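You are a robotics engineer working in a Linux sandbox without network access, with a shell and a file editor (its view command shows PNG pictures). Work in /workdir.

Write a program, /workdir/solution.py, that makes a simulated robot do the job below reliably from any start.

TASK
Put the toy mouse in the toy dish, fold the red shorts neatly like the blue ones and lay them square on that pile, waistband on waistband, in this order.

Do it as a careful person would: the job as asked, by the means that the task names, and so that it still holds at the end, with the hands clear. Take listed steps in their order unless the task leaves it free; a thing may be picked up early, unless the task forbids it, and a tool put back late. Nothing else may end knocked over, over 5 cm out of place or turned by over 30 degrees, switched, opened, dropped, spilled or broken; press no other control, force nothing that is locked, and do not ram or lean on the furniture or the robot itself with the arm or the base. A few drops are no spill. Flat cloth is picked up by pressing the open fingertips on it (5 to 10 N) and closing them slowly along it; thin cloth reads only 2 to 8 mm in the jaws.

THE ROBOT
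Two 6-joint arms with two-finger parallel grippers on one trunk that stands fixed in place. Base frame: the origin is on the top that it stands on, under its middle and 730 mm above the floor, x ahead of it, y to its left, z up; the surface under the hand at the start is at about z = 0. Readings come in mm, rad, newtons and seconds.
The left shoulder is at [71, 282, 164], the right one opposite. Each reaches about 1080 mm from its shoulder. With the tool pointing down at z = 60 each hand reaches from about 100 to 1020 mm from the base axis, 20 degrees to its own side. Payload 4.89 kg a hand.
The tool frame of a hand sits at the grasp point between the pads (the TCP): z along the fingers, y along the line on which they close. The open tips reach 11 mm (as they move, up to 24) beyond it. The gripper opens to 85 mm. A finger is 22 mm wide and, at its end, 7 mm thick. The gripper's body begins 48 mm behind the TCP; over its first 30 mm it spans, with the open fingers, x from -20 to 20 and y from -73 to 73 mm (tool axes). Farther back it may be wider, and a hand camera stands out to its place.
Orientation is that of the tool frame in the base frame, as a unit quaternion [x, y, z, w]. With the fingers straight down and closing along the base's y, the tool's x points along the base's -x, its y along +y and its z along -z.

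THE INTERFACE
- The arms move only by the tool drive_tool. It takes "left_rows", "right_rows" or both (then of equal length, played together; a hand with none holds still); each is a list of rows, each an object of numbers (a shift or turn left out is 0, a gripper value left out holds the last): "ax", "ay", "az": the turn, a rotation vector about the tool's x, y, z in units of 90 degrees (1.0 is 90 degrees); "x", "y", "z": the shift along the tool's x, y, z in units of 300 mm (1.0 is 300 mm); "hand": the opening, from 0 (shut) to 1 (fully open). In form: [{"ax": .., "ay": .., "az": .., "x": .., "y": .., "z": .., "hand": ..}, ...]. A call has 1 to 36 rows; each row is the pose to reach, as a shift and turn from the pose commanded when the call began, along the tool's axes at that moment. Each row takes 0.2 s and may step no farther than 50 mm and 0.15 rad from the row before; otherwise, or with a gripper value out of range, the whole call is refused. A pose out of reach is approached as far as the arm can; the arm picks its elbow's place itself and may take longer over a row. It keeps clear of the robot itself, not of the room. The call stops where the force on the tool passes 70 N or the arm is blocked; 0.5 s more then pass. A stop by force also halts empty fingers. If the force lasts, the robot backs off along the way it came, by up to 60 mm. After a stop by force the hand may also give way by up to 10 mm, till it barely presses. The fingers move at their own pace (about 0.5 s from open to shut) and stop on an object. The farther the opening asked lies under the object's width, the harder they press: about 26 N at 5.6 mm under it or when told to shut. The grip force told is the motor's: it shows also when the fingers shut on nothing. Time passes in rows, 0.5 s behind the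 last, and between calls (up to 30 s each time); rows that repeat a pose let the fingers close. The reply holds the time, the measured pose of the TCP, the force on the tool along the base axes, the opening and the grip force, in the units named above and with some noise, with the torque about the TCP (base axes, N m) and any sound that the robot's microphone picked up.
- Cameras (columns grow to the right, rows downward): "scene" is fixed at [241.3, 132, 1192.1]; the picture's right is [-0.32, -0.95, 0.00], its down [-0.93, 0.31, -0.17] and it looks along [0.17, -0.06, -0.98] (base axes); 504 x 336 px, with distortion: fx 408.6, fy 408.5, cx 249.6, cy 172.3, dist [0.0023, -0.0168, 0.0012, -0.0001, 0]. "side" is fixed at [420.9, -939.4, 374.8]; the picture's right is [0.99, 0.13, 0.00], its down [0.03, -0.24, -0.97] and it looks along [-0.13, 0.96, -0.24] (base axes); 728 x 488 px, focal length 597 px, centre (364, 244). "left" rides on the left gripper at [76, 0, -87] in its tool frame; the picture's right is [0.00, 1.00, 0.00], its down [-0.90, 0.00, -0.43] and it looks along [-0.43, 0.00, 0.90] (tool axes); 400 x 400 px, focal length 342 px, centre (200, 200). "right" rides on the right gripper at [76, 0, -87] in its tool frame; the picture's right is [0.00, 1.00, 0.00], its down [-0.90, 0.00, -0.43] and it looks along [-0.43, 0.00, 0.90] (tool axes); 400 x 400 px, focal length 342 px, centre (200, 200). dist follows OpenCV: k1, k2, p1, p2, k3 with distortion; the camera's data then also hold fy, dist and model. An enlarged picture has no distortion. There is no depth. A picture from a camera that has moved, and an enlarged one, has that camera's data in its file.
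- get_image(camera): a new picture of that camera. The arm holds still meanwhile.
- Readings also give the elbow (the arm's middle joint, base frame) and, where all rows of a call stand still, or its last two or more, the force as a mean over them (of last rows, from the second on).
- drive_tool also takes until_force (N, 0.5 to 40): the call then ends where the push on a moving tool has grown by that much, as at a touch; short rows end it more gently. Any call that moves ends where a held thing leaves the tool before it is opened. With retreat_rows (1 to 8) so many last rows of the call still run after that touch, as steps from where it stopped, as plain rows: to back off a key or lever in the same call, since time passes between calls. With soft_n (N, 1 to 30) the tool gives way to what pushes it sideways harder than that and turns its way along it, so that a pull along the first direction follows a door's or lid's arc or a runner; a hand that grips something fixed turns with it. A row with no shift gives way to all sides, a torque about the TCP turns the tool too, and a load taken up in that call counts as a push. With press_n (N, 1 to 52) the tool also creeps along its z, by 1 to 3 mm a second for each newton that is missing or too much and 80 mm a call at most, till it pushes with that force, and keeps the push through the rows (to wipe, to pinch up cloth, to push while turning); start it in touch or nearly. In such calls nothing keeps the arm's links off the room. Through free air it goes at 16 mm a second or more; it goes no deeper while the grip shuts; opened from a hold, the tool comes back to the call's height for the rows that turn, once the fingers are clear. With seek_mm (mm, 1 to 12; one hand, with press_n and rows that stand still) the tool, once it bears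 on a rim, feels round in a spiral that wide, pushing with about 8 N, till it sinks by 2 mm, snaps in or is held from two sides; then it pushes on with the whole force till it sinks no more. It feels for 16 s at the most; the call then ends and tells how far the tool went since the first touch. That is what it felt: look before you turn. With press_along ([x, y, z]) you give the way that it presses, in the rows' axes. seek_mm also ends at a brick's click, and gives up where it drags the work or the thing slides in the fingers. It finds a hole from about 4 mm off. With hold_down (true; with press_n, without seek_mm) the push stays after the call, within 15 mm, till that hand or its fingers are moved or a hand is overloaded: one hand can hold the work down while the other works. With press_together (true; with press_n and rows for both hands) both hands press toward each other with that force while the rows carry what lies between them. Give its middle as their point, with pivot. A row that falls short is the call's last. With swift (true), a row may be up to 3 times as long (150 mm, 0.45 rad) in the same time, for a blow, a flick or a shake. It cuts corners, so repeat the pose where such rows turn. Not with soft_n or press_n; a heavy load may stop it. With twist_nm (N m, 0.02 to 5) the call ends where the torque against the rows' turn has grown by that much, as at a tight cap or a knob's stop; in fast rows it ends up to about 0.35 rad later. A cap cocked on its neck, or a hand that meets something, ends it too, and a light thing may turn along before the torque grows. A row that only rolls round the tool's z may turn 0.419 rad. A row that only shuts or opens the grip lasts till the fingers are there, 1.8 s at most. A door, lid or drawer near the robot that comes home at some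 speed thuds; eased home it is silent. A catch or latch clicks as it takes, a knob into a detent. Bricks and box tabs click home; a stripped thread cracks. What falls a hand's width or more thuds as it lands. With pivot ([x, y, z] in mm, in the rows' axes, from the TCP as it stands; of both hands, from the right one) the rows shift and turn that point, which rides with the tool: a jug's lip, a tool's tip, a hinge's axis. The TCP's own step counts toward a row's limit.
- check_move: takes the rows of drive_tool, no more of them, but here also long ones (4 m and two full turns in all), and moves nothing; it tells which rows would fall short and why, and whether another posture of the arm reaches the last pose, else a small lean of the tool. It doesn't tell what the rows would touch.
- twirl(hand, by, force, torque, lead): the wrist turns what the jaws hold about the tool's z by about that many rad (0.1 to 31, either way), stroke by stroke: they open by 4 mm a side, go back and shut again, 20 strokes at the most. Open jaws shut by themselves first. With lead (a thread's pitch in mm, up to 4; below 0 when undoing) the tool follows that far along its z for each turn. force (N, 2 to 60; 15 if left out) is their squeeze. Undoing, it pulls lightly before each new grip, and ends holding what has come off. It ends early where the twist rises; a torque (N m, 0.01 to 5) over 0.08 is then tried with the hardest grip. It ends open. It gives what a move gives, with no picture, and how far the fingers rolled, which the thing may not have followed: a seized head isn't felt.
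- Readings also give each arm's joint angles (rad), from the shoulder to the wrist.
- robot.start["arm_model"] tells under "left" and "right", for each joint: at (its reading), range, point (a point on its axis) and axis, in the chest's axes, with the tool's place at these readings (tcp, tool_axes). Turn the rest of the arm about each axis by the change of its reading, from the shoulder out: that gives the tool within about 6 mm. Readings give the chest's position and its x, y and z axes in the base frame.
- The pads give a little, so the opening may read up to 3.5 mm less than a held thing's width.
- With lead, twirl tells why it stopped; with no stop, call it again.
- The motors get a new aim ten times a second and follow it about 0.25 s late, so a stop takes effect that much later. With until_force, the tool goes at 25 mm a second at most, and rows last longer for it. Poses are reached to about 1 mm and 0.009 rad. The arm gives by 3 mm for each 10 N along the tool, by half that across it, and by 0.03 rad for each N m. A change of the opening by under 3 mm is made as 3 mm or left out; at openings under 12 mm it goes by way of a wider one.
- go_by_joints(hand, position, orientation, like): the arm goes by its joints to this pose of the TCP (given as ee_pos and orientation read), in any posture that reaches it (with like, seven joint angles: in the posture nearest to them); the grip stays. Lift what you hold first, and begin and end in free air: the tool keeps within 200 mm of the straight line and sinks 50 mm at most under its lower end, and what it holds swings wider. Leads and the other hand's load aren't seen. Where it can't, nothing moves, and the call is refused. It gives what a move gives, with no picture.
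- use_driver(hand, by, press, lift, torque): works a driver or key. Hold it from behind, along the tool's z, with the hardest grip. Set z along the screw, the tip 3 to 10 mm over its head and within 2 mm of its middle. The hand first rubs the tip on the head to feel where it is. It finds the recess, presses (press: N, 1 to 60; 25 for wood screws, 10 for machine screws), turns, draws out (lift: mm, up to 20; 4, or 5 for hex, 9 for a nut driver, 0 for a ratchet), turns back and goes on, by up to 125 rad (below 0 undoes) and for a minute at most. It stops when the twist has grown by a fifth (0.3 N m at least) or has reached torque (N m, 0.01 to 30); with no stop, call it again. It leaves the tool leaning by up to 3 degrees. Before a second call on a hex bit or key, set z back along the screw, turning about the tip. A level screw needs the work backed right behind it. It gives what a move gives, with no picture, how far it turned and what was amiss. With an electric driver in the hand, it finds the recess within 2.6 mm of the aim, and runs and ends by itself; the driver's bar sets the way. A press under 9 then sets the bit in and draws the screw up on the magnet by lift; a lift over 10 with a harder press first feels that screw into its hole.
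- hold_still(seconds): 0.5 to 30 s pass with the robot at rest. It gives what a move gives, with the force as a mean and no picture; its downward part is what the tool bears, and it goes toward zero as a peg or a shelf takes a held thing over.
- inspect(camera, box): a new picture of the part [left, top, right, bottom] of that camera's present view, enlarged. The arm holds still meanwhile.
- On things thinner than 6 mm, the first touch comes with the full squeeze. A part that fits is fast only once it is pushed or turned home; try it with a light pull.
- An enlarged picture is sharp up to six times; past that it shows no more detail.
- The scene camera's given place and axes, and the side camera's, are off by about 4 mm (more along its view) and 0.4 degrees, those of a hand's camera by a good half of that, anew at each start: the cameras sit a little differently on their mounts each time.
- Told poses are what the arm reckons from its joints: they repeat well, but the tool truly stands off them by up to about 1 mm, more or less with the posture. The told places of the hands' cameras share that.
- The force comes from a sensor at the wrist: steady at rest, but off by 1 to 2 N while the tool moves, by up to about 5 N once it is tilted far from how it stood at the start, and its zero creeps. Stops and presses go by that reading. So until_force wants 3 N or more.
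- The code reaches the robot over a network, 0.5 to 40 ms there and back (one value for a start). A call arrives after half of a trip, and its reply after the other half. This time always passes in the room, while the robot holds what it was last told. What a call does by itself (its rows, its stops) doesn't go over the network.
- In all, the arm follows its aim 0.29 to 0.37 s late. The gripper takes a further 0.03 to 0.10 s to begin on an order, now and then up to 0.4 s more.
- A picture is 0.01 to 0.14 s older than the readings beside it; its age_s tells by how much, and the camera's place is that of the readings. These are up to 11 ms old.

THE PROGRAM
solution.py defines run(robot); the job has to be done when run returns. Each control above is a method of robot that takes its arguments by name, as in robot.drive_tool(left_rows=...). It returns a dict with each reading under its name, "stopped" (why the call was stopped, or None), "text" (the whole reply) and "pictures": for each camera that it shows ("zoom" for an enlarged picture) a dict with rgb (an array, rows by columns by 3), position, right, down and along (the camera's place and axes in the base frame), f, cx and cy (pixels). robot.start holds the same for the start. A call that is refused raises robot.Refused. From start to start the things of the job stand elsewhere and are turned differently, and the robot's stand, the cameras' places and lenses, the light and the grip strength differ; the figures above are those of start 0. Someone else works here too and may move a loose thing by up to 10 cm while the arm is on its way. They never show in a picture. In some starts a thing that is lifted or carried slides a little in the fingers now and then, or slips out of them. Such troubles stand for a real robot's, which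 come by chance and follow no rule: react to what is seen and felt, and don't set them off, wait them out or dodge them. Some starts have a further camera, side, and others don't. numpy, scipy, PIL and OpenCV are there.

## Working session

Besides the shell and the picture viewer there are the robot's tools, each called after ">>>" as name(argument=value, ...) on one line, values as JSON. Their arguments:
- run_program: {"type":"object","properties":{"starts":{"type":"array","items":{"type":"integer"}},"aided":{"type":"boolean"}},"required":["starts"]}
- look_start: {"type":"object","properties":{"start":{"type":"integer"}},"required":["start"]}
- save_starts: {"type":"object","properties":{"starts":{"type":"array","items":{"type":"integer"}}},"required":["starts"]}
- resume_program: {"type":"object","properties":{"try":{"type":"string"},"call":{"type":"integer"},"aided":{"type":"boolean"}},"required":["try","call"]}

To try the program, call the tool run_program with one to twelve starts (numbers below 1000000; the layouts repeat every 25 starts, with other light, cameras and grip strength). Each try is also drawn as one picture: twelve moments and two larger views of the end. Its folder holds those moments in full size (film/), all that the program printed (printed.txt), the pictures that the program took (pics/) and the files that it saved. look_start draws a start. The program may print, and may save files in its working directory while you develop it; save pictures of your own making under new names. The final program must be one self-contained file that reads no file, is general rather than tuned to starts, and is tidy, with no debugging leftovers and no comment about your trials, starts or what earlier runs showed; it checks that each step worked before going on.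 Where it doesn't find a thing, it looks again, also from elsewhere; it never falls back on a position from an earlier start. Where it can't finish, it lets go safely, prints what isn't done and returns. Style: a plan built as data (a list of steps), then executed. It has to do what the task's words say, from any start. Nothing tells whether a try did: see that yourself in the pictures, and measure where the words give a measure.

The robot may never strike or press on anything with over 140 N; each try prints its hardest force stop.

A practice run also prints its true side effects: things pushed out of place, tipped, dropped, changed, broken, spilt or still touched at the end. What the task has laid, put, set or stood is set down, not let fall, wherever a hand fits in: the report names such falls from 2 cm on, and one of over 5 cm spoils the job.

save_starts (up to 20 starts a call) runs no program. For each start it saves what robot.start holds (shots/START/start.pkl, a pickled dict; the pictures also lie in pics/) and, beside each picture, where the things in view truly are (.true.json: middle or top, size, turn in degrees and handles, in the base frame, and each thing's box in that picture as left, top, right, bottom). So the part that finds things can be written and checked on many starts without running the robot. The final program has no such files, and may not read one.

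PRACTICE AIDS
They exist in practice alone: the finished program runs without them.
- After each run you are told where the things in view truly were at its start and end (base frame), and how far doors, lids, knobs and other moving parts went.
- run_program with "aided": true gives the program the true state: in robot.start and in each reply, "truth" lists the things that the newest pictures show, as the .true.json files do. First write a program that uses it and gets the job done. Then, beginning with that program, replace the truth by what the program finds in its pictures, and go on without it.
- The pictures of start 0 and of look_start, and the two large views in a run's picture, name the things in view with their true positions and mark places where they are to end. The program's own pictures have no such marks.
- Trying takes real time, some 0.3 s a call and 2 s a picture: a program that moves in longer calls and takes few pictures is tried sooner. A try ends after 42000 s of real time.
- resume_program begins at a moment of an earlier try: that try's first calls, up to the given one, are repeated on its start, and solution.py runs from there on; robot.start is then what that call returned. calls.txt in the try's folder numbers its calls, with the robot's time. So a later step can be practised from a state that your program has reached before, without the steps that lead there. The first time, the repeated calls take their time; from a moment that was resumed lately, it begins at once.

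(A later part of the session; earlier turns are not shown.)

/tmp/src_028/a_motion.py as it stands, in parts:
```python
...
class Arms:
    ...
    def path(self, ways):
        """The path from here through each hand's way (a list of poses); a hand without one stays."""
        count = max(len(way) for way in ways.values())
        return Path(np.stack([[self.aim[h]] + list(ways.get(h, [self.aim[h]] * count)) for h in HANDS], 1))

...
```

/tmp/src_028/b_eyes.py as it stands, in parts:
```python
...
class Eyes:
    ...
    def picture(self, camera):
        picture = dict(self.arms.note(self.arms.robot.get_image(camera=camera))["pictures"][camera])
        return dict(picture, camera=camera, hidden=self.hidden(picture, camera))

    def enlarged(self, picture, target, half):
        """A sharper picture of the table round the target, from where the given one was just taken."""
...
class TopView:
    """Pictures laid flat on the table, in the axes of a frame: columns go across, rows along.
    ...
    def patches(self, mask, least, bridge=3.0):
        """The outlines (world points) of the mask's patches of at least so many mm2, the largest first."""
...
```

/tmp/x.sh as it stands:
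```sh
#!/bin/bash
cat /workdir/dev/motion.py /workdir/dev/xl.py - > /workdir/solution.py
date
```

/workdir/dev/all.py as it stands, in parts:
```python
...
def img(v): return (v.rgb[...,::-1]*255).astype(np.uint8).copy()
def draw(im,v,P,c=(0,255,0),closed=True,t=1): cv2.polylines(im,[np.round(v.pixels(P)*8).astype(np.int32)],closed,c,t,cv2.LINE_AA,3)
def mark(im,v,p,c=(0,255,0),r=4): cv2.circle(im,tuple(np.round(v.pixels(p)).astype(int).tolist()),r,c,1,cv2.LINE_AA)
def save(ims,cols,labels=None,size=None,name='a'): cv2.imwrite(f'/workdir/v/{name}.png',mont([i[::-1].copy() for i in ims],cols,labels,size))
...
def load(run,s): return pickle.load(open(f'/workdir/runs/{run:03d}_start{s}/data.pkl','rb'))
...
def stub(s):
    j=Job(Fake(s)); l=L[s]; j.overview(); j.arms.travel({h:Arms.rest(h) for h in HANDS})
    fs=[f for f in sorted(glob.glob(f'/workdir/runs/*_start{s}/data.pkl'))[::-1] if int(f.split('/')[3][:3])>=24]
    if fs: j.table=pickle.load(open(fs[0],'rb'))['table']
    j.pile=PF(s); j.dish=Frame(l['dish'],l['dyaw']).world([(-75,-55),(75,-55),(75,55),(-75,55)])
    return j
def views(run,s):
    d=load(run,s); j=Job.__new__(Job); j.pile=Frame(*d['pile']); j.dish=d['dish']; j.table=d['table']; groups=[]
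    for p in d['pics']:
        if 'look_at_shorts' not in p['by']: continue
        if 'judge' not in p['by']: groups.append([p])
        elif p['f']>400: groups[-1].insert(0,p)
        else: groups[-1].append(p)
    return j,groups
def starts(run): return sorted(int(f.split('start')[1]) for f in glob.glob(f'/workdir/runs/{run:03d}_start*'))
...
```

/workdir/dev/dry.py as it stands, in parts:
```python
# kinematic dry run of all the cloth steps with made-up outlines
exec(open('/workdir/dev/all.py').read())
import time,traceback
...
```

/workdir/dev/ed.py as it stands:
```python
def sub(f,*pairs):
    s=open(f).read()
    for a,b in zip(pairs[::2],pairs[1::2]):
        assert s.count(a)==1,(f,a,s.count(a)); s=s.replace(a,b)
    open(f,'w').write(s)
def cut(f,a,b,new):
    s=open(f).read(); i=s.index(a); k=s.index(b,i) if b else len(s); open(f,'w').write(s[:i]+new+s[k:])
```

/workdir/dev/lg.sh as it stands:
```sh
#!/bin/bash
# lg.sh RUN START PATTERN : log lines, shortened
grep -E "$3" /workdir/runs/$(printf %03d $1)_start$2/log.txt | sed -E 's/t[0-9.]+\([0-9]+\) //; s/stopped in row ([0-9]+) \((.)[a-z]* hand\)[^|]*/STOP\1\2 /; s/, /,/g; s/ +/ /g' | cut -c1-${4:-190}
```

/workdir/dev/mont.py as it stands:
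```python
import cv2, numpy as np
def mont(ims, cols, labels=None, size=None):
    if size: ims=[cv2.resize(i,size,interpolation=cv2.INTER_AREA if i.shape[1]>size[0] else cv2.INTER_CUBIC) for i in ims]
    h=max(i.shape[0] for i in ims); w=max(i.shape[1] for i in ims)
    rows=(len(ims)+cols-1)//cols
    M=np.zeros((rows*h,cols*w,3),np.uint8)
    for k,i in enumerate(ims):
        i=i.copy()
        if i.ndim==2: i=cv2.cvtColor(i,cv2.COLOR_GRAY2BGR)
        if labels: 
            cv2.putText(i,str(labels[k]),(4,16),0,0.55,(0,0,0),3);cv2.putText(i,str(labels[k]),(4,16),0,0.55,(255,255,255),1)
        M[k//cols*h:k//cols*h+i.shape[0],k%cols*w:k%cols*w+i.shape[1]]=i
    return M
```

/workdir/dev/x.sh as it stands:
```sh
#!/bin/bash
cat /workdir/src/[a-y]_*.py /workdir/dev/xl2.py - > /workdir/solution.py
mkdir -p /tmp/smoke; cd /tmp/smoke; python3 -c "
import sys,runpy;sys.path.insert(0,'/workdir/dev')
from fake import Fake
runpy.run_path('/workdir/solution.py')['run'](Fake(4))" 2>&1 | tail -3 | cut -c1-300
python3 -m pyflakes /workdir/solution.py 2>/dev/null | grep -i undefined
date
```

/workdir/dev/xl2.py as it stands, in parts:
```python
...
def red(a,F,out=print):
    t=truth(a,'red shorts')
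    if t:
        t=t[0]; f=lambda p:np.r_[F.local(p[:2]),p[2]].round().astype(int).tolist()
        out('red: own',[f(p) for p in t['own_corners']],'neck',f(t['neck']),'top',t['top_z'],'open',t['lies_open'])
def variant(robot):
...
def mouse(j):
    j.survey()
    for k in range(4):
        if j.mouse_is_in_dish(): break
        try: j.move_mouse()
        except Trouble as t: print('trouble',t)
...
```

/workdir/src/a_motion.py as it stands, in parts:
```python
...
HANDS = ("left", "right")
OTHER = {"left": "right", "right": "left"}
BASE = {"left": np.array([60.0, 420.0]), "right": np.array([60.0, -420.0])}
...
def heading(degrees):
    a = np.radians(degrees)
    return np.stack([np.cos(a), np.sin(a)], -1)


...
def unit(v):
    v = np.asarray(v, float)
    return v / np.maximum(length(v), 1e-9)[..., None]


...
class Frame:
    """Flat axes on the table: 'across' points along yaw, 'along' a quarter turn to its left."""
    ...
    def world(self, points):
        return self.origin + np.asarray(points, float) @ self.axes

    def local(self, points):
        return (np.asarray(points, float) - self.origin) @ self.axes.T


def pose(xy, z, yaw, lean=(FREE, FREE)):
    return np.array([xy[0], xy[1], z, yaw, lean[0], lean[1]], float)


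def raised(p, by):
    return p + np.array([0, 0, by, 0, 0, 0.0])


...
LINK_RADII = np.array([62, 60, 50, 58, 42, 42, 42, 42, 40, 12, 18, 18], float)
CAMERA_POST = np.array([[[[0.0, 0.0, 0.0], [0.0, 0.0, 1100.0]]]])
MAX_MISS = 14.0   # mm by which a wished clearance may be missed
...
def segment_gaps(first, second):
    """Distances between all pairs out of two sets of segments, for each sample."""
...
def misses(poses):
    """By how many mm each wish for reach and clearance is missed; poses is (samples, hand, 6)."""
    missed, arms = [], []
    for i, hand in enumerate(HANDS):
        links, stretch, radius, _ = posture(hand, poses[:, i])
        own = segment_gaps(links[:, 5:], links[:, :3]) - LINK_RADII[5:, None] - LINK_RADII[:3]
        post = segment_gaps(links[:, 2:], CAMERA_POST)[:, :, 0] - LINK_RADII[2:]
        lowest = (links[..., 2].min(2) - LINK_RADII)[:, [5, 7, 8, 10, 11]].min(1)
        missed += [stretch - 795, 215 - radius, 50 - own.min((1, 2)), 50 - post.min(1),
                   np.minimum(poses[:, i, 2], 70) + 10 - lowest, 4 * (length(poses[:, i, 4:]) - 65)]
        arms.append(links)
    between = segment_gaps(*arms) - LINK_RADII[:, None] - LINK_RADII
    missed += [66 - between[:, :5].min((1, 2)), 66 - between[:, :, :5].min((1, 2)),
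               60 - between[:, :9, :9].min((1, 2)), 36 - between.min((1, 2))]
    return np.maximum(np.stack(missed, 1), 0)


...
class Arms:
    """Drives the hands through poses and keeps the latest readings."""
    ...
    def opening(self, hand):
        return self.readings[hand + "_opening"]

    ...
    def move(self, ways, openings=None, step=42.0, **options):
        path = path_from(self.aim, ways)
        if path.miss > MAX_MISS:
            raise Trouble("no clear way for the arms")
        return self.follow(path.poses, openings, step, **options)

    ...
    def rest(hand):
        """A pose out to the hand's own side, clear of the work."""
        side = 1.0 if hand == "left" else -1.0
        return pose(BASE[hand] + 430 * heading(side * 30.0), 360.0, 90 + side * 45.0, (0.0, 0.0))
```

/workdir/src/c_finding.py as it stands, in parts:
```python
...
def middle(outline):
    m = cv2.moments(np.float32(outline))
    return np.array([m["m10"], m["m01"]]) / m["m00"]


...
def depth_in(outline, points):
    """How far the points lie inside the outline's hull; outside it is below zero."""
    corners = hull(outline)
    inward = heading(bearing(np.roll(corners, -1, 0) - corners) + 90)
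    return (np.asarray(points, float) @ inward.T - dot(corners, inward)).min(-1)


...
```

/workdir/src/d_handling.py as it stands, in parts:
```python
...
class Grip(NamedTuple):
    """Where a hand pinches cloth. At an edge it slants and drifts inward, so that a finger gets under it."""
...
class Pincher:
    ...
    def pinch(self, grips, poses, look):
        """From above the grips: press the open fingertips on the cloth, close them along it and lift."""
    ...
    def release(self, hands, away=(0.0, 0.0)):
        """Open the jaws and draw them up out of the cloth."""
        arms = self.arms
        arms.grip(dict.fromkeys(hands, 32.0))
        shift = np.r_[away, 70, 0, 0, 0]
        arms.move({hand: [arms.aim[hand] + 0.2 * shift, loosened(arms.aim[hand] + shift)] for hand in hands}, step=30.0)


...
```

>>> run_program(starts=[0,1,2,5,7,9,14,16,20,22], aided=true)

```text
start 0: the program ran to its end; ended at 176 s after 113 calls; force stops 0; side effects: none; picture: runs/032_start0/film.png
truly, at the start (base frame, mm): toy mouse middle [810.0, 319.0, 45.0], turned 82.0 degrees; toy dish top [243.0, -255.0, 4.0], turned 23.0 degrees; red shorts middle [377.0, 170.0, 34.0], its own corners (two of the hem, then the upper outer ends) [[398.0, 128.0, 1.0], [492.0, 218.0, 1.0], [425.0, 297.0, 5.0], [295.0, 224.0, 2.0]], the middle of its top edge [422.0, 234.0, 1.0], 18% lying open
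truly, at the end (base frame, mm): toy mouse middle [810.0, 320.0, 45.0], turned 83.0 degrees; toy dish top [243.0, -255.0, 4.0], turned 23.0 degrees; red shorts middle [742.0, 328.0, 49.0], its own corners (two of the hem, then the upper outer ends) [[672.0, 192.0, 2.0], [883.0, 311.0, 34.0], [758.0, 363.0, 37.0], [857.0, 386.0, 52.0]], the middle of its top edge [780.0, 529.0, 54.0], 29% lying open
trouble no hand reaches both the mouse and the dish
trouble no hand reaches both the mouse and the dish
trouble no hand reaches both the mouse and the dish
trouble no hand reaches both the mouse and the dish
drape own 191,-51 253,189 192,-243 172,-291 neck 0,-240 top 70 open 0.51
end own 176,-43 255,185 127,141 186,224 neck 33,280 top 97 open 0.29
real 1584 s

start 1: the program ran to its end; ended at 216 s after 133 calls; force stops 0; side effects: none; picture: runs/032_start1/film.png
truly, at the start (base frame, mm): toy mouse middle [751.0, 363.0, 45.0], turned 87.0 degrees; toy dish top [285.0, -269.0, 4.0], turned 5.0 degrees; red shorts middle [343.0, 192.0, 34.0], its own corners (two of the hem, then the upper outer ends) [[355.0, 147.0, 1.0], [466.0, 216.0, 1.0], [416.0, 307.0, 5.0], [273.0, 261.0, 2.0]], the middle of its top edge [400.0, 245.0, 1.0], 18% lying open; folded blue shorts middle [719.0, 388.0, 24.0], turned -37.0 degrees; folded blue shorts middle [716.0, 370.0, 8.0], turned -40.0 degrees
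truly, at the end (base frame, mm): toy mouse middle [277.0, -271.0, 19.0], turned 5.0 degrees; toy dish top [285.0, -269.0, 4.0], turned 5.0 degrees; red shorts middle [711.0, 390.0, 42.0], its own corners (two of the hem, then the upper outer ends) [[866.0, 344.0, 34.0], [870.0, 315.0, 34.0], [842.0, 484.0, 14.0], [803.0, 465.0, 59.0]], the middle of its top edge [701.0, 583.0, 52.0], 31% lying open
trouble a move ended short (stopped in row 21 (left hand): the held thing left the tool; the commanded pose is now the measured one)
drape own 301,194 320,175 189,-258 175,-237 neck 3,-248 top 63 open 0.48
end own 301,193 322,172 197,289 178,250 neck 25,282 top 69 open 0.31
real 1651 s

start 2: the program ran to its end; ended at 97 s after 61 calls; force stops 0; side effects: clean shorts is still touched; picture: runs/032_start2/film.png
truly, at the start (base frame, mm): toy mouse middle [659.0, 310.0, 45.0], turned 81.0 degrees; toy dish top [103.0, -188.0, 4.0], turned 58.0 degrees; red shorts middle [276.0, 151.0, 34.0], its own corners (two of the hem, then the upper outer ends) [[299.0, 111.0, 1.0], [388.0, 206.0, 1.0], [316.0, 281.0, 5.0], [191.0, 199.0, 2.0]], the middle of its top edge [317.0, 217.0, 1.0], 18% lying open; folded blue shorts middle [630.0, 338.0, 24.0], turned -43.0 degrees; folded blue shorts middle [627.0, 316.0, 8.0], turned -45.0 degrees
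truly, at the end (base frame, mm): toy mouse middle [98.0, -189.0, 17.0], turned -122.0 degrees; toy dish top [103.0, -188.0, 4.0], turned 58.0 degrees; red shorts middle [512.0, 283.0, 20.0], its own corners (two of the hem, then the upper outer ends) [[247.0, 276.0, 2.0], [506.0, 592.0, 2.0], [788.0, 281.0, 42.0], [536.0, 17.0, 16.0]], the middle of its top edge [670.0, 138.0, 40.0], 86% lying open; folded blue shorts middle [630.0, 338.0, 25.0], turned -43.0 degrees; folded blue shorts middle [627.0, 316.0, 8.0], turned -45.0 degrees
FAILED Trouble('a move ended short (out of reach)') ['spread_by', 'hang_and_lay', 'move', 'follow', 'play']
real 828 s

start 5: the program ran to its end; ended at 206 s after 135 calls; force stops 0; side effects: none; picture: runs/032_start5/film.png
truly, at the start (base frame, mm): toy mouse middle [387.0, 570.0, 45.0], turned 133.0 degrees; toy dish top [461.0, -193.0, 4.0], turned 77.0 degrees; red shorts middle [326.0, 190.0, 34.0], its own corners (two of the hem, then the upper outer ends) [[373.0, 187.0, 1.0], [344.0, 314.0, 1.0], [242.0, 297.0, 5.0], [238.0, 147.0, 2.0]], the middle of its top edge [295.0, 262.0, 1.0], 18% lying open; toy dish middle [461.0, -193.0, 15.0], turned 77.0 degrees
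truly, at the end (base frame, mm): toy mouse middle [457.0, -198.0, 17.0], turned -102.0 degrees; toy dish top [461.0, -193.0, 4.0], turned 77.0 degrees; red shorts middle [324.0, 562.0, 43.0], its own corners (two of the hem, then the upper outer ends) [[463.0, 648.0, 34.0], [466.0, 645.0, 51.0], [358.0, 709.0, 17.0], [338.0, 679.0, 54.0]], the middle of its top edge [184.0, 693.0, 53.0], 29% lying open; toy fish middle [503.0, -815.0, 13.0], turned 175.0 degrees; label feeder middle [334.0, -860.0, 40.0], turned 90.0 degrees; pate can middle [605.0, -815.0, 17.0], turned 90.0 degrees
drape own 290,206 290,203 188,-237 174,-230 neck 4,-241 top 68 open 0.47
end own 291,206 294,202 197,283 173,256 neck 23,295 top 72 open 0.29
real 1647 s

start 7: the program ran to its end; ended at 182 s after 121 calls; force stops 0; side effects: none; picture: runs/032_start7/film.png
truly, at the start (base frame, mm): toy mouse middle [779.0, 299.0, 45.0], turned 83.0 degrees; toy dish top [285.0, -175.0, 4.0], turned 74.0 degrees; red shorts middle [364.0, 177.0, 34.0], its own corners (two of the hem, then the upper outer ends) [[382.0, 134.0, 1.0], [481.0, 219.0, 1.0], [419.0, 302.0, 5.0], [284.0, 235.0, 2.0]], the middle of its top edge [412.0, 238.0, 1.0], 18% lying open; folded blue shorts middle [748.0, 327.0, 24.0], turned -41.0 degrees; folded blue shorts middle [745.0, 306.0, 8.0], turned -43.0 degrees; toy dish middle [285.0, -175.0, 15.0], turned 74.0 degrees
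truly, at the end (base frame, mm): toy mouse middle [287.0, -172.0, 17.0], turned -106.0 degrees; toy dish top [285.0, -175.0, 4.0], turned 74.0 degrees; red shorts middle [732.0, 306.0, 49.0], its own corners (two of the hem, then the upper outer ends) [[888.0, 303.0, 33.0], [907.0, 288.0, 33.0], [827.0, 374.0, 34.0], [751.0, 354.0, 66.0]], the middle of its top edge [727.0, 510.0, 46.0], 28% lying open
drape own 278,210 298,211 204,-237 177,-192 neck 12,-241 top 69 open 0.48
end own 280,210 304,211 187,225 142,161 neck 23,264 top 109 open 0.28
real 1577 s

start 9: the program ran to its end; ended at 186 s after 118 calls; force stops 0; side effects: none; picture: runs/032_start9/film.png
truly, at the start (base frame, mm): toy mouse middle [423.0, 424.0, 45.0], turned 136.0 degrees; toy dish top [600.0, -395.0, 4.0], turned 109.0 degrees; red shorts middle [337.0, 25.0, 34.0], its own corners (two of the hem, then the upper outer ends) [[382.0, 12.0, 1.0], [379.0, 142.0, 1.0], [275.0, 146.0, 5.0], [242.0, 0.0, 2.0]], the middle of its top edge [320.0, 101.0, 1.0], 18% lying open; folded blue shorts middle [383.0, 417.0, 24.0], turned 12.0 degrees; folded blue shorts middle [392.0, 403.0, 8.0], turned 9.0 degrees; toy dish middle [600.0, -395.0, 15.0], turned 109.0 degrees
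truly, at the end (base frame, mm): toy mouse middle [597.0, -393.0, 17.0], turned 108.0 degrees; toy dish top [600.0, -395.0, 4.0], turned 109.0 degrees; red shorts middle [373.0, 401.0, 43.0], its own corners (two of the hem, then the upper outer ends) [[502.0, 503.0, 34.0], [518.0, 495.0, 41.0], [384.0, 549.0, 36.0], [385.0, 510.0, 56.0]], the middle of its top edge [224.0, 516.0, 46.0], 29% lying open
drape own 293,200 306,189 183,-248 178,-235 neck 4,-249 top 62 open 0.47
end own 293,200 307,189 187,270 180,232 neck 24,272 top 72 open 0.29
real 1573 s

start 14: the program ran to its end; ended at 196 s after 121 calls; force stops 0; side effects: none; picture: runs/032_start14/film.png
truly, at the start (base frame, mm): toy mouse middle [694.0, 326.0, 45.0], turned 69.0 degrees; toy dish top [276.0, -254.0, 4.0], turned 19.0 degrees; red shorts middle [323.0, 151.0, 34.0], its own corners (two of the hem, then the upper outer ends) [[355.0, 117.0, 1.0], [419.0, 231.0, 1.0], [331.0, 287.0, 5.0], [228.0, 178.0, 2.0]], the middle of its top edge [347.0, 225.0, 1.0], 18% lying open; folded blue shorts middle [671.0, 360.0, 24.0], turned -54.0 degrees; folded blue shorts middle [660.0, 346.0, 8.0], turned -57.0 degrees
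truly, at the end (base frame, mm): toy mouse middle [274.0, -253.0, 17.0], turned -56.0 degrees; toy dish top [276.0, -254.0, 4.0], turned 19.0 degrees; red shorts middle [626.0, 353.0, 49.0], its own corners (two of the hem, then the upper outer ends) [[564.0, 213.0, 4.0], [770.0, 261.0, 38.0], [638.0, 382.0, 36.0], [755.0, 401.0, 44.0]], the middle of its top edge [696.0, 548.0, 59.0], 29% lying open
drape own 227,-15 292,187 199,-255 158,-298 neck 8,-244 top 71 open 0.53
end own 217,-29 298,165 123,128 175,235 neck 22,272 top 90 open 0.29
real 1608 s

start 16: the program ran to its end; ended at 192 s after 117 calls; force stops 0; side effects: none; picture: runs/032_start16/film.png
truly, at the start (base frame, mm): toy mouse middle [631.0, 322.0, 45.0], turned 87.0 degrees; toy dish top [251.0, -274.0, 4.0], turned 11.0 degrees; red shorts middle [253.0, 138.0, 34.0], its own corners (two of the hem, then the upper outer ends) [[282.0, 101.0, 1.0], [357.0, 207.0, 1.0], [276.0, 273.0, 5.0], [162.0, 175.0, 2.0]], the middle of its top edge [286.0, 210.0, 1.0], 18% lying open; folded blue shorts middle [598.0, 348.0, 24.0], turned -37.0 degrees; folded blue shorts middle [595.0, 329.0, 8.0], turned -40.0 degrees
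truly, at the end (base frame, mm): toy mouse middle [250.0, -277.0, 17.0], turned -168.0 degrees; toy dish top [251.0, -274.0, 4.0], turned 11.0 degrees; red shorts middle [559.0, 328.0, 47.0], its own corners (two of the hem, then the upper outer ends) [[542.0, 185.0, 2.0], [722.0, 298.0, 43.0], [557.0, 370.0, 36.0], [670.0, 395.0, 44.0]], the middle of its top edge [578.0, 531.0, 56.0], 30% lying open
drape own 222,-19 279,191 191,-252 162,-297 neck 0,-242 top 66 open 0.52
end own 210,-22 286,175 111,134 186,222 neck 31,276 top 84 open 0.30
real 1640 s

start 20: the program ran to its end; ended at 193 s after 121 calls; force stops 0; side effects: none; picture: runs/032_start20/film.png
truly, at the start (base frame, mm): toy mouse middle [717.0, 453.0, 45.0], turned 76.0 degrees; toy dish top [296.0, -122.0, 4.0], turned 25.0 degrees; red shorts middle [371.0, 241.0, 34.0], its own corners (two of the hem, then the upper outer ends) [[391.0, 199.0, 1.0], [487.0, 288.0, 1.0], [420.0, 368.0, 5.0], [289.0, 295.0, 2.0]], the middle of its top edge [417.0, 304.0, 1.0], 18% lying open; toy dish middle [296.0, -122.0, 15.0], turned 25.0 degrees; folded blue shorts middle [690.0, 484.0, 24.0], turned -48.0 degrees; folded blue shorts middle [682.0, 463.0, 8.0], turned -50.0 degrees
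truly, at the end (base frame, mm): toy mouse middle [295.0, -120.0, 17.0], turned 24.0 degrees; toy dish top [296.0, -122.0, 4.0], turned 25.0 degrees; red shorts middle [673.0, 495.0, 47.0], its own corners (two of the hem, then the upper outer ends) [[827.0, 440.0, 46.0], [828.0, 396.0, 35.0], [773.0, 528.0, 33.0], [675.0, 510.0, 75.0]], the middle of its top edge [708.0, 682.0, 57.0], 28% lying open
drape own 285,216 316,188 203,-258 177,-236 neck 16,-236 top 61 open 0.49
end own 280,211 313,182 179,230 126,146 neck 21,286 top 89 open 0.28
real 1569 s

start 22: the program ran to its end; ended at 190 s after 120 calls; force stops 0; side effects: none; picture: runs/032_start22/film.png
truly, at the start (base frame, mm): toy mouse middle [512.0, 327.0, 45.0], turned 127.0 degrees; toy dish top [552.0, -492.0, 4.0], turned 78.0 degrees; red shorts middle [355.0, -82.0, 34.0], its own corners (two of the hem, then the upper outer ends) [[402.0, -78.0, 1.0], [354.0, 43.0, 1.0], [255.0, 11.0, 5.0], [275.0, -138.0, 2.0]], the middle of its top edge [313.0, -16.0, 1.0], 18% lying open; folded blue shorts middle [471.0, 325.0, 24.0], turned 3.0 degrees; folded blue shorts middle [484.0, 307.0, 8.0], turned 1.0 degrees; toy dish middle [552.0, -492.0, 15.0], turned 78.0 degrees
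truly, at the end (base frame, mm): toy mouse middle [547.0, -493.0, 17.0], turned -102.0 degrees; toy dish top [552.0, -492.0, 4.0], turned 78.0 degrees; red shorts middle [461.0, 313.0, 43.0], its own corners (two of the hem, then the upper outer ends) [[624.0, 382.0, 37.0], [614.0, 367.0, 43.0], [486.0, 469.0, 23.0], [496.0, 434.0, 49.0]], the middle of its top edge [329.0, 450.0, 52.0], 31% lying open; toy dish middle [552.0, -492.0, 15.0], turned 78.0 degrees
drape own 314,185 303,171 179,-260 183,-250 neck 9,-255 top 60 open 0.48
end own 314,185 303,171 181,280 189,244 neck 23,269 top 71 open 0.31
real 1484 s
```

```bash
cd /workdir && cat > /tmp/c.py <<'E'
exec(open('/workdir/dev/all.py').read())
run=int(sys.argv[1]); picks=[int(x) for x in sys.argv[2].split(',')]; ss=[int(x) for x in sys.argv[4].split(',')] if len(sys.argv)>4 else starts(run); cols=int(sys.argv[3])
ims=[];lab=[]
for k in picks:
  for s in ss:
    j,G=views(run,s)
    if k>=len(G) or -k>len(G): continue
    g=G[k]; t=[p['truth'] for p in g if p['truth']]; t=t[0] if t else None
    v=TopView(g,Frame(j.pile.world((150,-150)),0),600,j.relief,3); o=j.pile.local(v.patches(v.red(),0)[0]); o=np.vstack([o,[(0,0),(317,278)]]) if (depth_in([(0,0),(317,0),(317,278),(0,278)],o)>50).any() else o
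    c=(o.min(0)+o.max(0))/2; half=np.ptp(o,axis=0).max()/2+15
    v=TopView(g,Frame(j.pile.world(c),j.pile.yaw-90),half,j.relief,2*half/(1800//cols)); im=img(v); im[~v.seen]//=2
    draw(im,v,j.pile.world([(0,0),(317,0),(317,278),(0,278)]),(255,255,255))
    if t:
        for q in t['own_corners']: mark(im,v,q[:2],r=3)
        mark(im,v,t['neck'][:2],(255,255,0),3)
    ims.append(im); lab.append(f"{s}:{k}")
save(ims,cols,lab,(1800//cols,)*2)
E
cp /tmp/c.py dev/vw.py; python3 dev/vw.py 32 3,4,5 6 0,1,5,7,9,14,16,20,22; dev/lg.sh 32 2 'TEXT|^6[01] ' 400; dev/lg.sh 32 1 'STOP|stopped' 200; for s in 0 1 5 7 9 14 16 20 22; do echo -n "$s: "; dev/lg.sh 32 $s 'RELEASE' | sed 's/RELEASE//; s/span//' | tr -d "'" | sed -n '2p;4,5p' | tr '\n' ';'; echo; done
```

```text
60 widen<tauten<hang_and_lay | l [402,394,538,127,8,4] F[-5.1 -3.4 -1.2] o4.0 | r [123,186,537,127,-3,12] F[ 4.3 2.6 -0.4] o3.6
61 hang_and_lay<spread_by<body | l [780,268,37,137,7,5] F[-21.7 16.3 44.7] o8.4 | r [545,11,18,137,-4,11] F[0.9 2. 0.5] o3.6
17 travel<hover<move_mouse STOP21l | l [468,-166,188,-8,-11,-2] F[-0.3 0.7 -0.8] o15.7 | r [433,-635,360,45,-2,-2] F[-0.2 0. -0.1] o85.1
35 move_mouse<mouse<body STOP8r | l [432,635,360,135,0,0] F[-0.7 0.5 0.2] o85.1 | r [282,-271,4,95,0,0] F[0.5 0.2 0.9] o19.8
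0:  (left,right) [7.9,3.6]  352; (left,right) [3.6,5.0]  422; [right] [4.0,4.0]  145;
1:  (left,right) [4.5,3.5]  344; (left,right) [7.0,5.1]  422; [right] [3.8,5.1]  145;
5:  (left,right) [4.0,4.0]  343; (left,right) [4.3,5.6]  412; [right] [4.3,7.1]  145;
7:  (left,right) [4.4,4.1]  350; (left,right) [4.4,3.1]  416; [right] [2.7,3.7]  145;
9:  (left,right) [3.1,3.7]  340; (left,right) [4.0,5.9]  427; [right] [3.1,6.5]  145;
14:  (left,right) [4.0,3.6]  348; (left,right) [2.9,5.1]  424; [right] [4.4,3.2]  145;
16:  (left,right) [4.0,3.6]  350; (left,right) [3.1,5.2]  424; [right] [4.8,3.1]  145;
20:  (left,right) [4.5,3.2]  345; (left,right) [5.1,6.4]  412; [right] [5.1,3.5]  145;
22:  (left,right) [4.3,4.1]  350; (left,right) [5.6,5.6]  427; [right] [4.8,6.9]  145;
```

View /workdir/v/a.png

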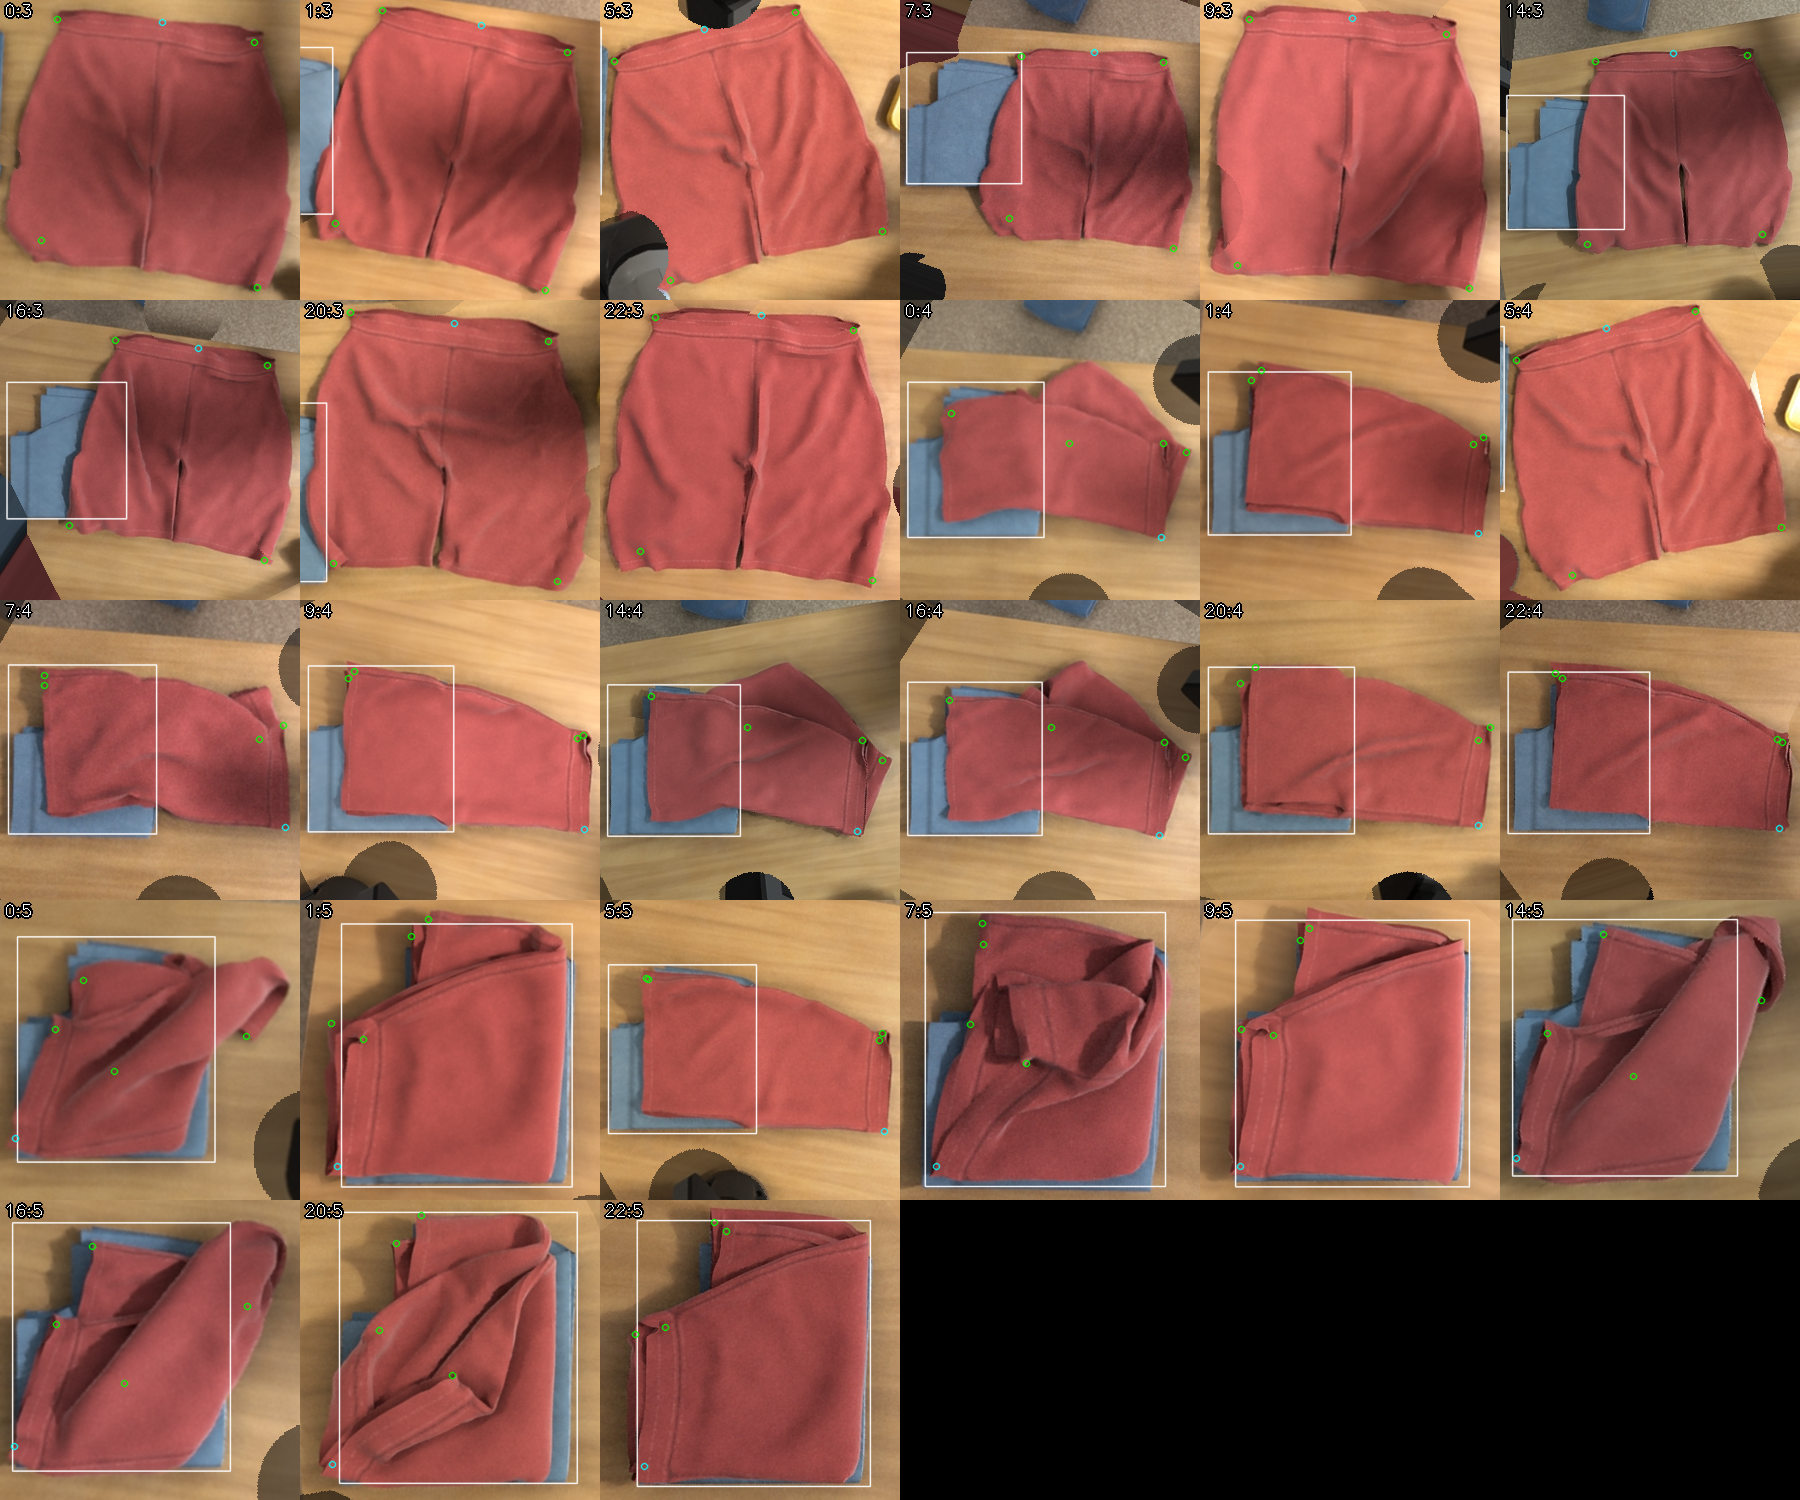

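```bash
cd /workdir && cat > /tmp/c.py <<'E'
exec(open('/workdir/dev/all.py').read())
ims=[];lab=[]
for step,cam in (('drape','left'),('drape','right'),('turn_waist','right')):
  for s in (0,14,16,7,20,1,5,9,22):
    for p in load(32,s)['pics']:
        if step in p['by'] and 'look_at_shorts' not in p['by'] and p['camera']==cam: ims.append(p['rgb'][::-1,50:350,::-1][:300]); lab.append(f"{s} {cam[0]}")
save(ims,9,lab,(200,200))
E
python3 /tmp/c.py; for s in 0 14 16 7 20 1 5 9 22; do echo -n "$s: ";  for k in drape turn_waist; do grep -E "(pinch<take<$k|carry<hang_and_lay<$k|carry<$k)" runs/032_start$s/log.txt | tail -2 | sed -E 's/.*F\[([^]]*)\] o([0-9.]+).*F\[([^]]*)\] o([0-9.]+)/\2,\4/' | tr '\n' ' '; echo -n '| '; done; echo; done
```

```text
0: 3.6,7.3 3.6,7.3 | 5.3,4.0 4.0,4.0 | 
14: 3.6,6.5 2.5,6.1 | 5.1,3.2 4.4,3.2 | 
16: 3.1,6.3 3.1,6.1 | 4.8,3.6 4.8,3.1 | 
7: 4.1,8.2 4.1,8.2 | 2.7,3.7 2.7,3.7 | 
20: 5.1,7.7 5.1,7.2 | 5.6,3.2 5.1,3.5 | 
1: 7.0,5.8 6.7,5.8 | 4.5,6.4 3.8,5.1 | 
5: 4.0,5.6 4.0,5.6 | 5.3,7.1 4.3,7.1 | 
9: 3.7,7.8 4.0,7.1 | 2.8,6.5 3.1,6.5 | 
22: 5.2,6.0 5.2,5.6 | 5.2,7.1 4.8,6.9 | 
```

View /workdir/v/a.png

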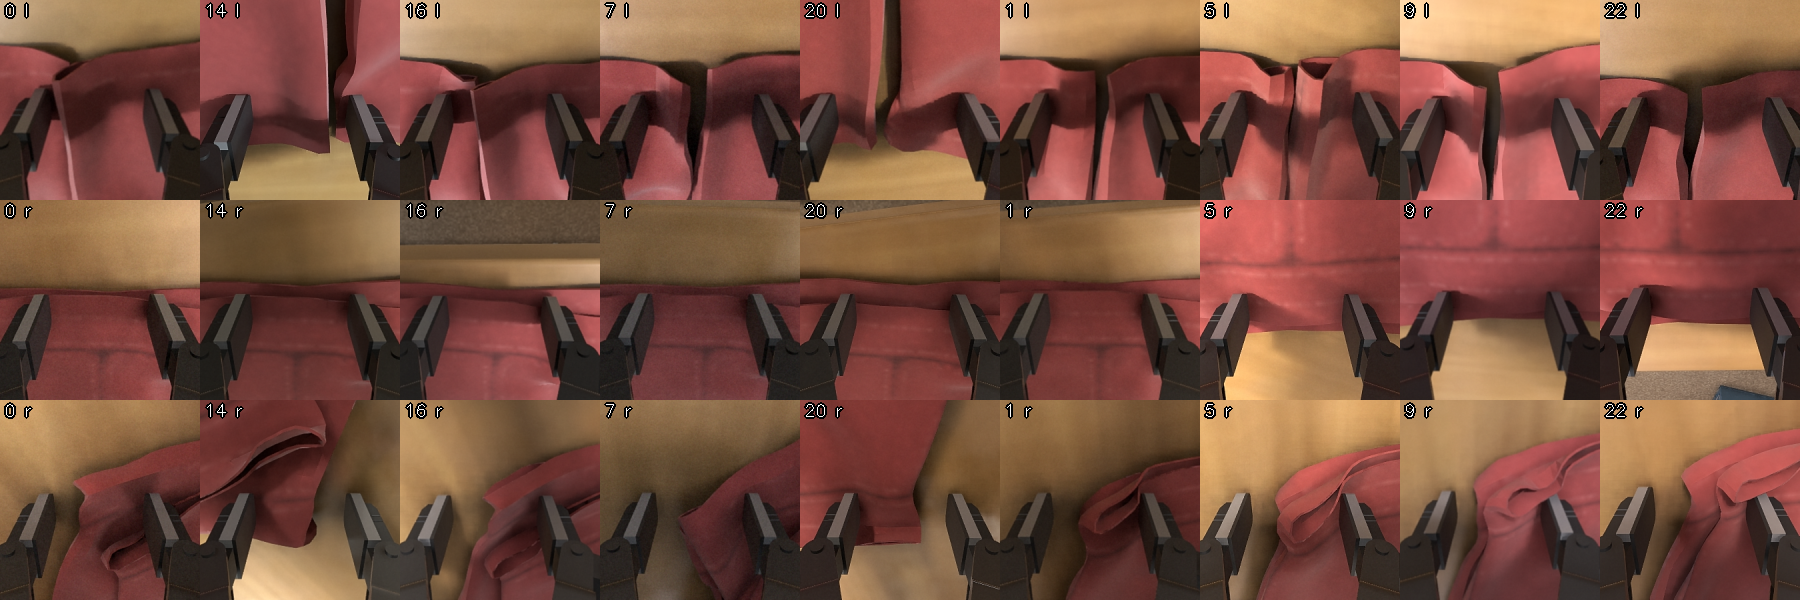

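```bash
cd /workdir && cat dev/rs.sh; dev/lg.sh 32 7 'drape' 170 | head -8; python3 - <<'E'
exec(open('/workdir/dev/all.py').read())
for s in (7,):
    d=load(32,s); print(d['pile'])
# why the mouse plan fails in layout 0
j=stub(0); j.mouse=Frame((810,319),82)
for hand in HANDS:
    for spot in (j.mouse.origin,middle(j.dish)):
        best=None
        for yaw in range(0,360,30):
          for l in (0,12,24,36):
            p=pose(spot,30,yaw,l*unit(spot-BASE[hand])); pair=[p[None],Arms.rest(OTHER[hand])[None]][::1 if hand=='left' else -1]
            m=misses(np.stack(pair,1))[0]
            if best is None or m.max()<best[0]: best=(m.max().round(),m.argmax(),yaw,l)
        print(hand,spot,best)
E
```

```text
#!/bin/bash
# rectified zoom(s) + side pictures of the last run
cd /workdir; python3 dev/rect.py L "${PAT:-*zoom}" "$@"; python3 -c "
import sys,glob;sys.path.insert(0,'dev')
from mont import *
r=sorted(glob.glob('runs/*'))[-1]
a=cv2.imread('v/a.png'); s=[cv2.imread(f) for f in sorted(glob.glob(r+'/pics/*side.png'))]
if s:
    s=mont(s,1 if len(s)<3 else 2); k=min(1,a.shape[0]/s.shape[0]); s=cv2.resize(s,None,fx=k,fy=k,interpolation=cv2.INTER_AREA)
    o=np.zeros((a.shape[0],a.shape[1]+s.shape[1],3),np.uint8); o[:,:a.shape[1]]=a; o[:s.shape[0],a.shape[1]:]=s; cv2.imwrite('v/a.png',o)"
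tail -4 $(ls -d runs/* | tail -1)/calls.txt | tr '\n' ';'
91 travel<take<drape | l [364,276,108,46,0,0] F[0.3 0.6 0.6] o59.2 | r [663,-6,114,-133,0,0] F[-0.5 -0.4 -0.2] o54.1
92 pinch<take<drape | l [363,276,-2,46,0,0] F[-0.5 -0.4 4.1] o59.5 | r [664,-7,2,-134,0,0] F[-0.4 -0.3 -0.1] o54.1
95 pinch<take<drape | l [364,276,-3,46,0,0] F[-1.5 0.3 7.1] o59.8 | r [664,-7,0,-134,0,0] F[-1. -0.8 4.4] o54.4
96 pinch<take<drape | l [364,276,3,47,0,0] F[0.1 0. 7.6] o17.7 | r [664,-7,3,-133,1,0] F[-0.3 -0.7 7.5] o16.7
97 pinch<take<drape | l [364,276,26,47,0,0] F[-0.1 -0.1 -0.5] o4.1 | r [663,-7,24,-133,0,0] F[-0.1 0.2 -0.5] o8.2
98 carry<hang_and_lay<drape | l [536,334,353,24,0,0] F[ 0. -0.2 -1.3] o4.1 | r [697,-31,352,-156,0,0] F[-0.6 0.2 -1.2] o8.2
99 hang_and_lay<drape<body | l [704,416,45,-45,0,0] F[ 1.6 -2.1 3.3] o4.4 | r [407,123,12,135,0,0] F[ 0.6 -0.2 0.2] o3.1
(array([537.9, 323.3]), -40.25336032817732)
left [810. 319.] (np.float64(0.0), np.int64(0), 0, 0)
left [ 243. -255.] (np.float64(23.0), np.int64(13), 0, 36)
right [810. 319.] (np.float64(11.0), np.int64(6), 330, 36)
right [ 243. -255.] (np.float64(0.0), np.int64(0), 0, 0)
```

```bash
cd /workdir && cat > /tmp/e.py <<'E'
import sys; sys.path.insert(0,'dev')
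from ed import *
cut('src/a_motion.py',"    between = segment_gaps(*arms)","    return np.maximum(np.stack(missed","""    between = segment_gaps(*arms) - LINK_RADII[:, None] - LINK_RADII
    short = np.maximum(LINK_ROOM[:, None], LINK_ROOM) - between
    missed += [short[:, :5].max((1, 2)), short[:, 5:, :5].max((1, 2)), short[:, 5:, 5:].max((1, 2))]
""")
sub('src/a_motion.py',"CAMERA_POST =","LINK_ROOM = np.array([46, 46, 66, 66, 66, 48, 44, 44, 38, 38, 38, 38], float)  # wished from the other arm\nCAMERA_POST =")
E
python3 /tmp/e.py; cat >> dev/xl2.py <<'E'
def shot(j,tag,cam,target=None,half=120):
    p=j.eyes.picture(cam)
    if target is not None: p=j.eyes.enlarged(p,np.array(target[:2]),half)
    D['pics'][-1]['tag']=tag
E
cat > dev/rsm.py <<'E'
# rsm.py RUN START : prints python that restores the job's knowledge
exec(open('/workdir/dev/all.py').read())
d=load(int(sys.argv[1]),int(sys.argv[2]))
print("def restore(j):\n    j.pile=Frame(%s,%.2f); j.dish=np.array(%s); j.table=np.array(%s)"%(np.round(d['pile'][0],1).tolist(),d['pile'][1],d['dish'].round(1).tolist(),d['table'].round(1).tolist()))
E
ls runs/032_start7/pics | head -3; ls shots/7/pics; (python3 dev/rsm.py 32 7; cat <<'E'
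def body(j,a):
    restore(j); P=j.pincher
    for h in HANDS: a.aim[h][4:]=0
    L,R=a.aim['left'].copy(),a.aim['right'].copy()
    grips={'left':Grip(L[:2],0.,L[3],59.5),'right':Grip(R[:2],0.,R[3],54.)}
    P.pinch(grips,[raised(L,-L[2]),raised(R,-R[2])],j.eyes.picture)
    back=np.r_[unit(L[:2]-R[:2]),0,0,0,0]; p=a.aim['right'].copy()
    print([a.opening(h) for h in HANDS]); shot(j,'25','right')
    a.move({'right':[raised(p,35)+70*back]}); shot(j,'back','right')
    a.move({'right':[raised(p,100)+20*back],'left':[raised(a.aim['left'],100)]}); shot(j,'125','right'); shot(j,'125','scene',p,200)
    print([a.opening(h) for h in HANDS])
E
) | dev/x.sh
```

```text
000_left.json
000_left.png
000_right.json
000_left.json
000_left.png
000_left.true.json
000_right.json
000_right.png
000_right.true.json
000_scene.json
000_scene.png
000_scene.true.json
000_side.json
000_side.png
000_side.true.json
FAILED Trouble('the fingertips met nothing to pinch') ['pinch']
real 0 s
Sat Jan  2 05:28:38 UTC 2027
```

>>> resume_program(try="032_start7", call=91, aided=true)

```text
start 7: the program ran to its end; ended at 140 s after 13 calls; force stops 0; side effects: clean shorts is still touched; picture: runs/033_start7/film.png
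truly, at the start (base frame, mm): toy mouse middle [779.0, 299.0, 45.0], turned 83.0 degrees; toy dish top [285.0, -175.0, 4.0], turned 74.0 degrees; red shorts middle [364.0, 177.0, 34.0], its own corners (two of the hem, then the upper outer ends) [[382.0, 134.0, 1.0], [481.0, 219.0, 1.0], [419.0, 302.0, 5.0], [284.0, 235.0, 2.0]], the middle of its top edge [412.0, 238.0, 1.0], 18% lying open; folded blue shorts middle [748.0, 327.0, 24.0], turned -41.0 degrees; folded blue shorts middle [745.0, 306.0, 8.0], turned -43.0 degrees; toy dish middle [285.0, -175.0, 15.0], turned 74.0 degrees
truly, at the end (base frame, mm): toy mouse middle [287.0, -172.0, 17.0], turned -106.0 degrees; toy dish top [285.0, -175.0, 4.0], turned 74.0 degrees; red shorts middle [495.0, 144.0, 43.0], its own corners (two of the hem, then the upper outer ends) [[221.0, 203.0, 12.0], [439.0, 361.0, 2.0], [723.0, 75.0, 15.0], [583.0, -63.0, 19.0]], the middle of its top edge [652.0, -1.0, 143.0], 57% lying open; folded blue shorts middle [745.0, 306.0, 8.0], turned -43.0 degrees; folded blue shorts middle [747.0, 333.0, 24.0], turned -42.0 degrees; toy dish middle [285.0, -175.0, 15.0], turned 74.0 degrees
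[4.1, 8.2]
[4.1, 8.2]
real 447 s
```

```bash
cd /workdir && cat > dev/tags.py <<'E'
# tags.py RUN cols size : the tagged pictures
exec(open('/workdir/dev/all.py').read())
run=int(sys.argv[1]); ims=[];lab=[]
for s in starts(run):
    for p in load(run,s)['pics']:
        if 'tag' in p: ims.append(p['rgb'][::-1,:,::-1]); lab.append(f"{s} {p['tag']}")
save(ims,int(sys.argv[2]),lab,(int(sys.argv[3]),)*2)
E
python3 dev/tags.py 33 4 400
```

```text
(no output)
```

View /workdir/v/a.png

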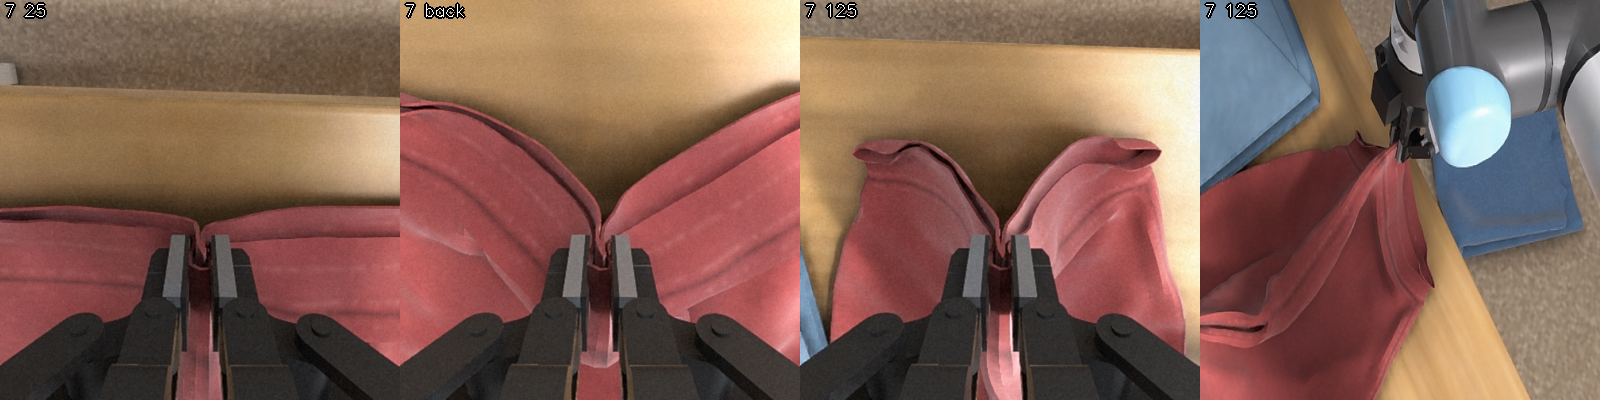

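```bash
cd /workdir && (python3 dev/rsm.py 32 7; cat <<'E'
def body(j,a):
    restore(j); P=j.pincher
    for h in HANDS: a.aim[h][4:]=0
    L,R=a.aim['left'].copy(),a.aim['right'].copy()
    back=np.r_[unit(L[:2]-R[:2]),0,0,0,0]; side=np.r_[heading(R[3]),0,0,0,0]
    for off,o in ((0,42),(-90,42),(90,42),(0,42),(-45,34),(45,34),(0,34),(0,48),(0,42)):
        r=R+off*side
        a.move({'right':[raised(r,-50)]},{'right':o})
        try: P.pinch({'right':Grip(r[:2],0.,r[3],float(o))},[L,raised(r,-r[2])],lambda h:None)
        except Trouble as t: print(t)
        p=a.aim['right'].copy(); o1=a.opening('right')
        a.move({'right':[raised(p,35)+45*back]}); shot(j,'%d o%d %.1f'%(off,o,o1),'right')
        print(off,o,o1,a.opening('right'),end='; ')
        a.move({'right':[p,raised(p,-20)]}); P.release(['right'])
E
) | dev/x.sh
```

```text
0 34 34.0 34.0; the fingertips met nothing to pinch
0 48 48.0 48.0; the fingertips met nothing to pinch
0 42 42.0 42.0; real 0 s
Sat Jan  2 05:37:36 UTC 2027
```

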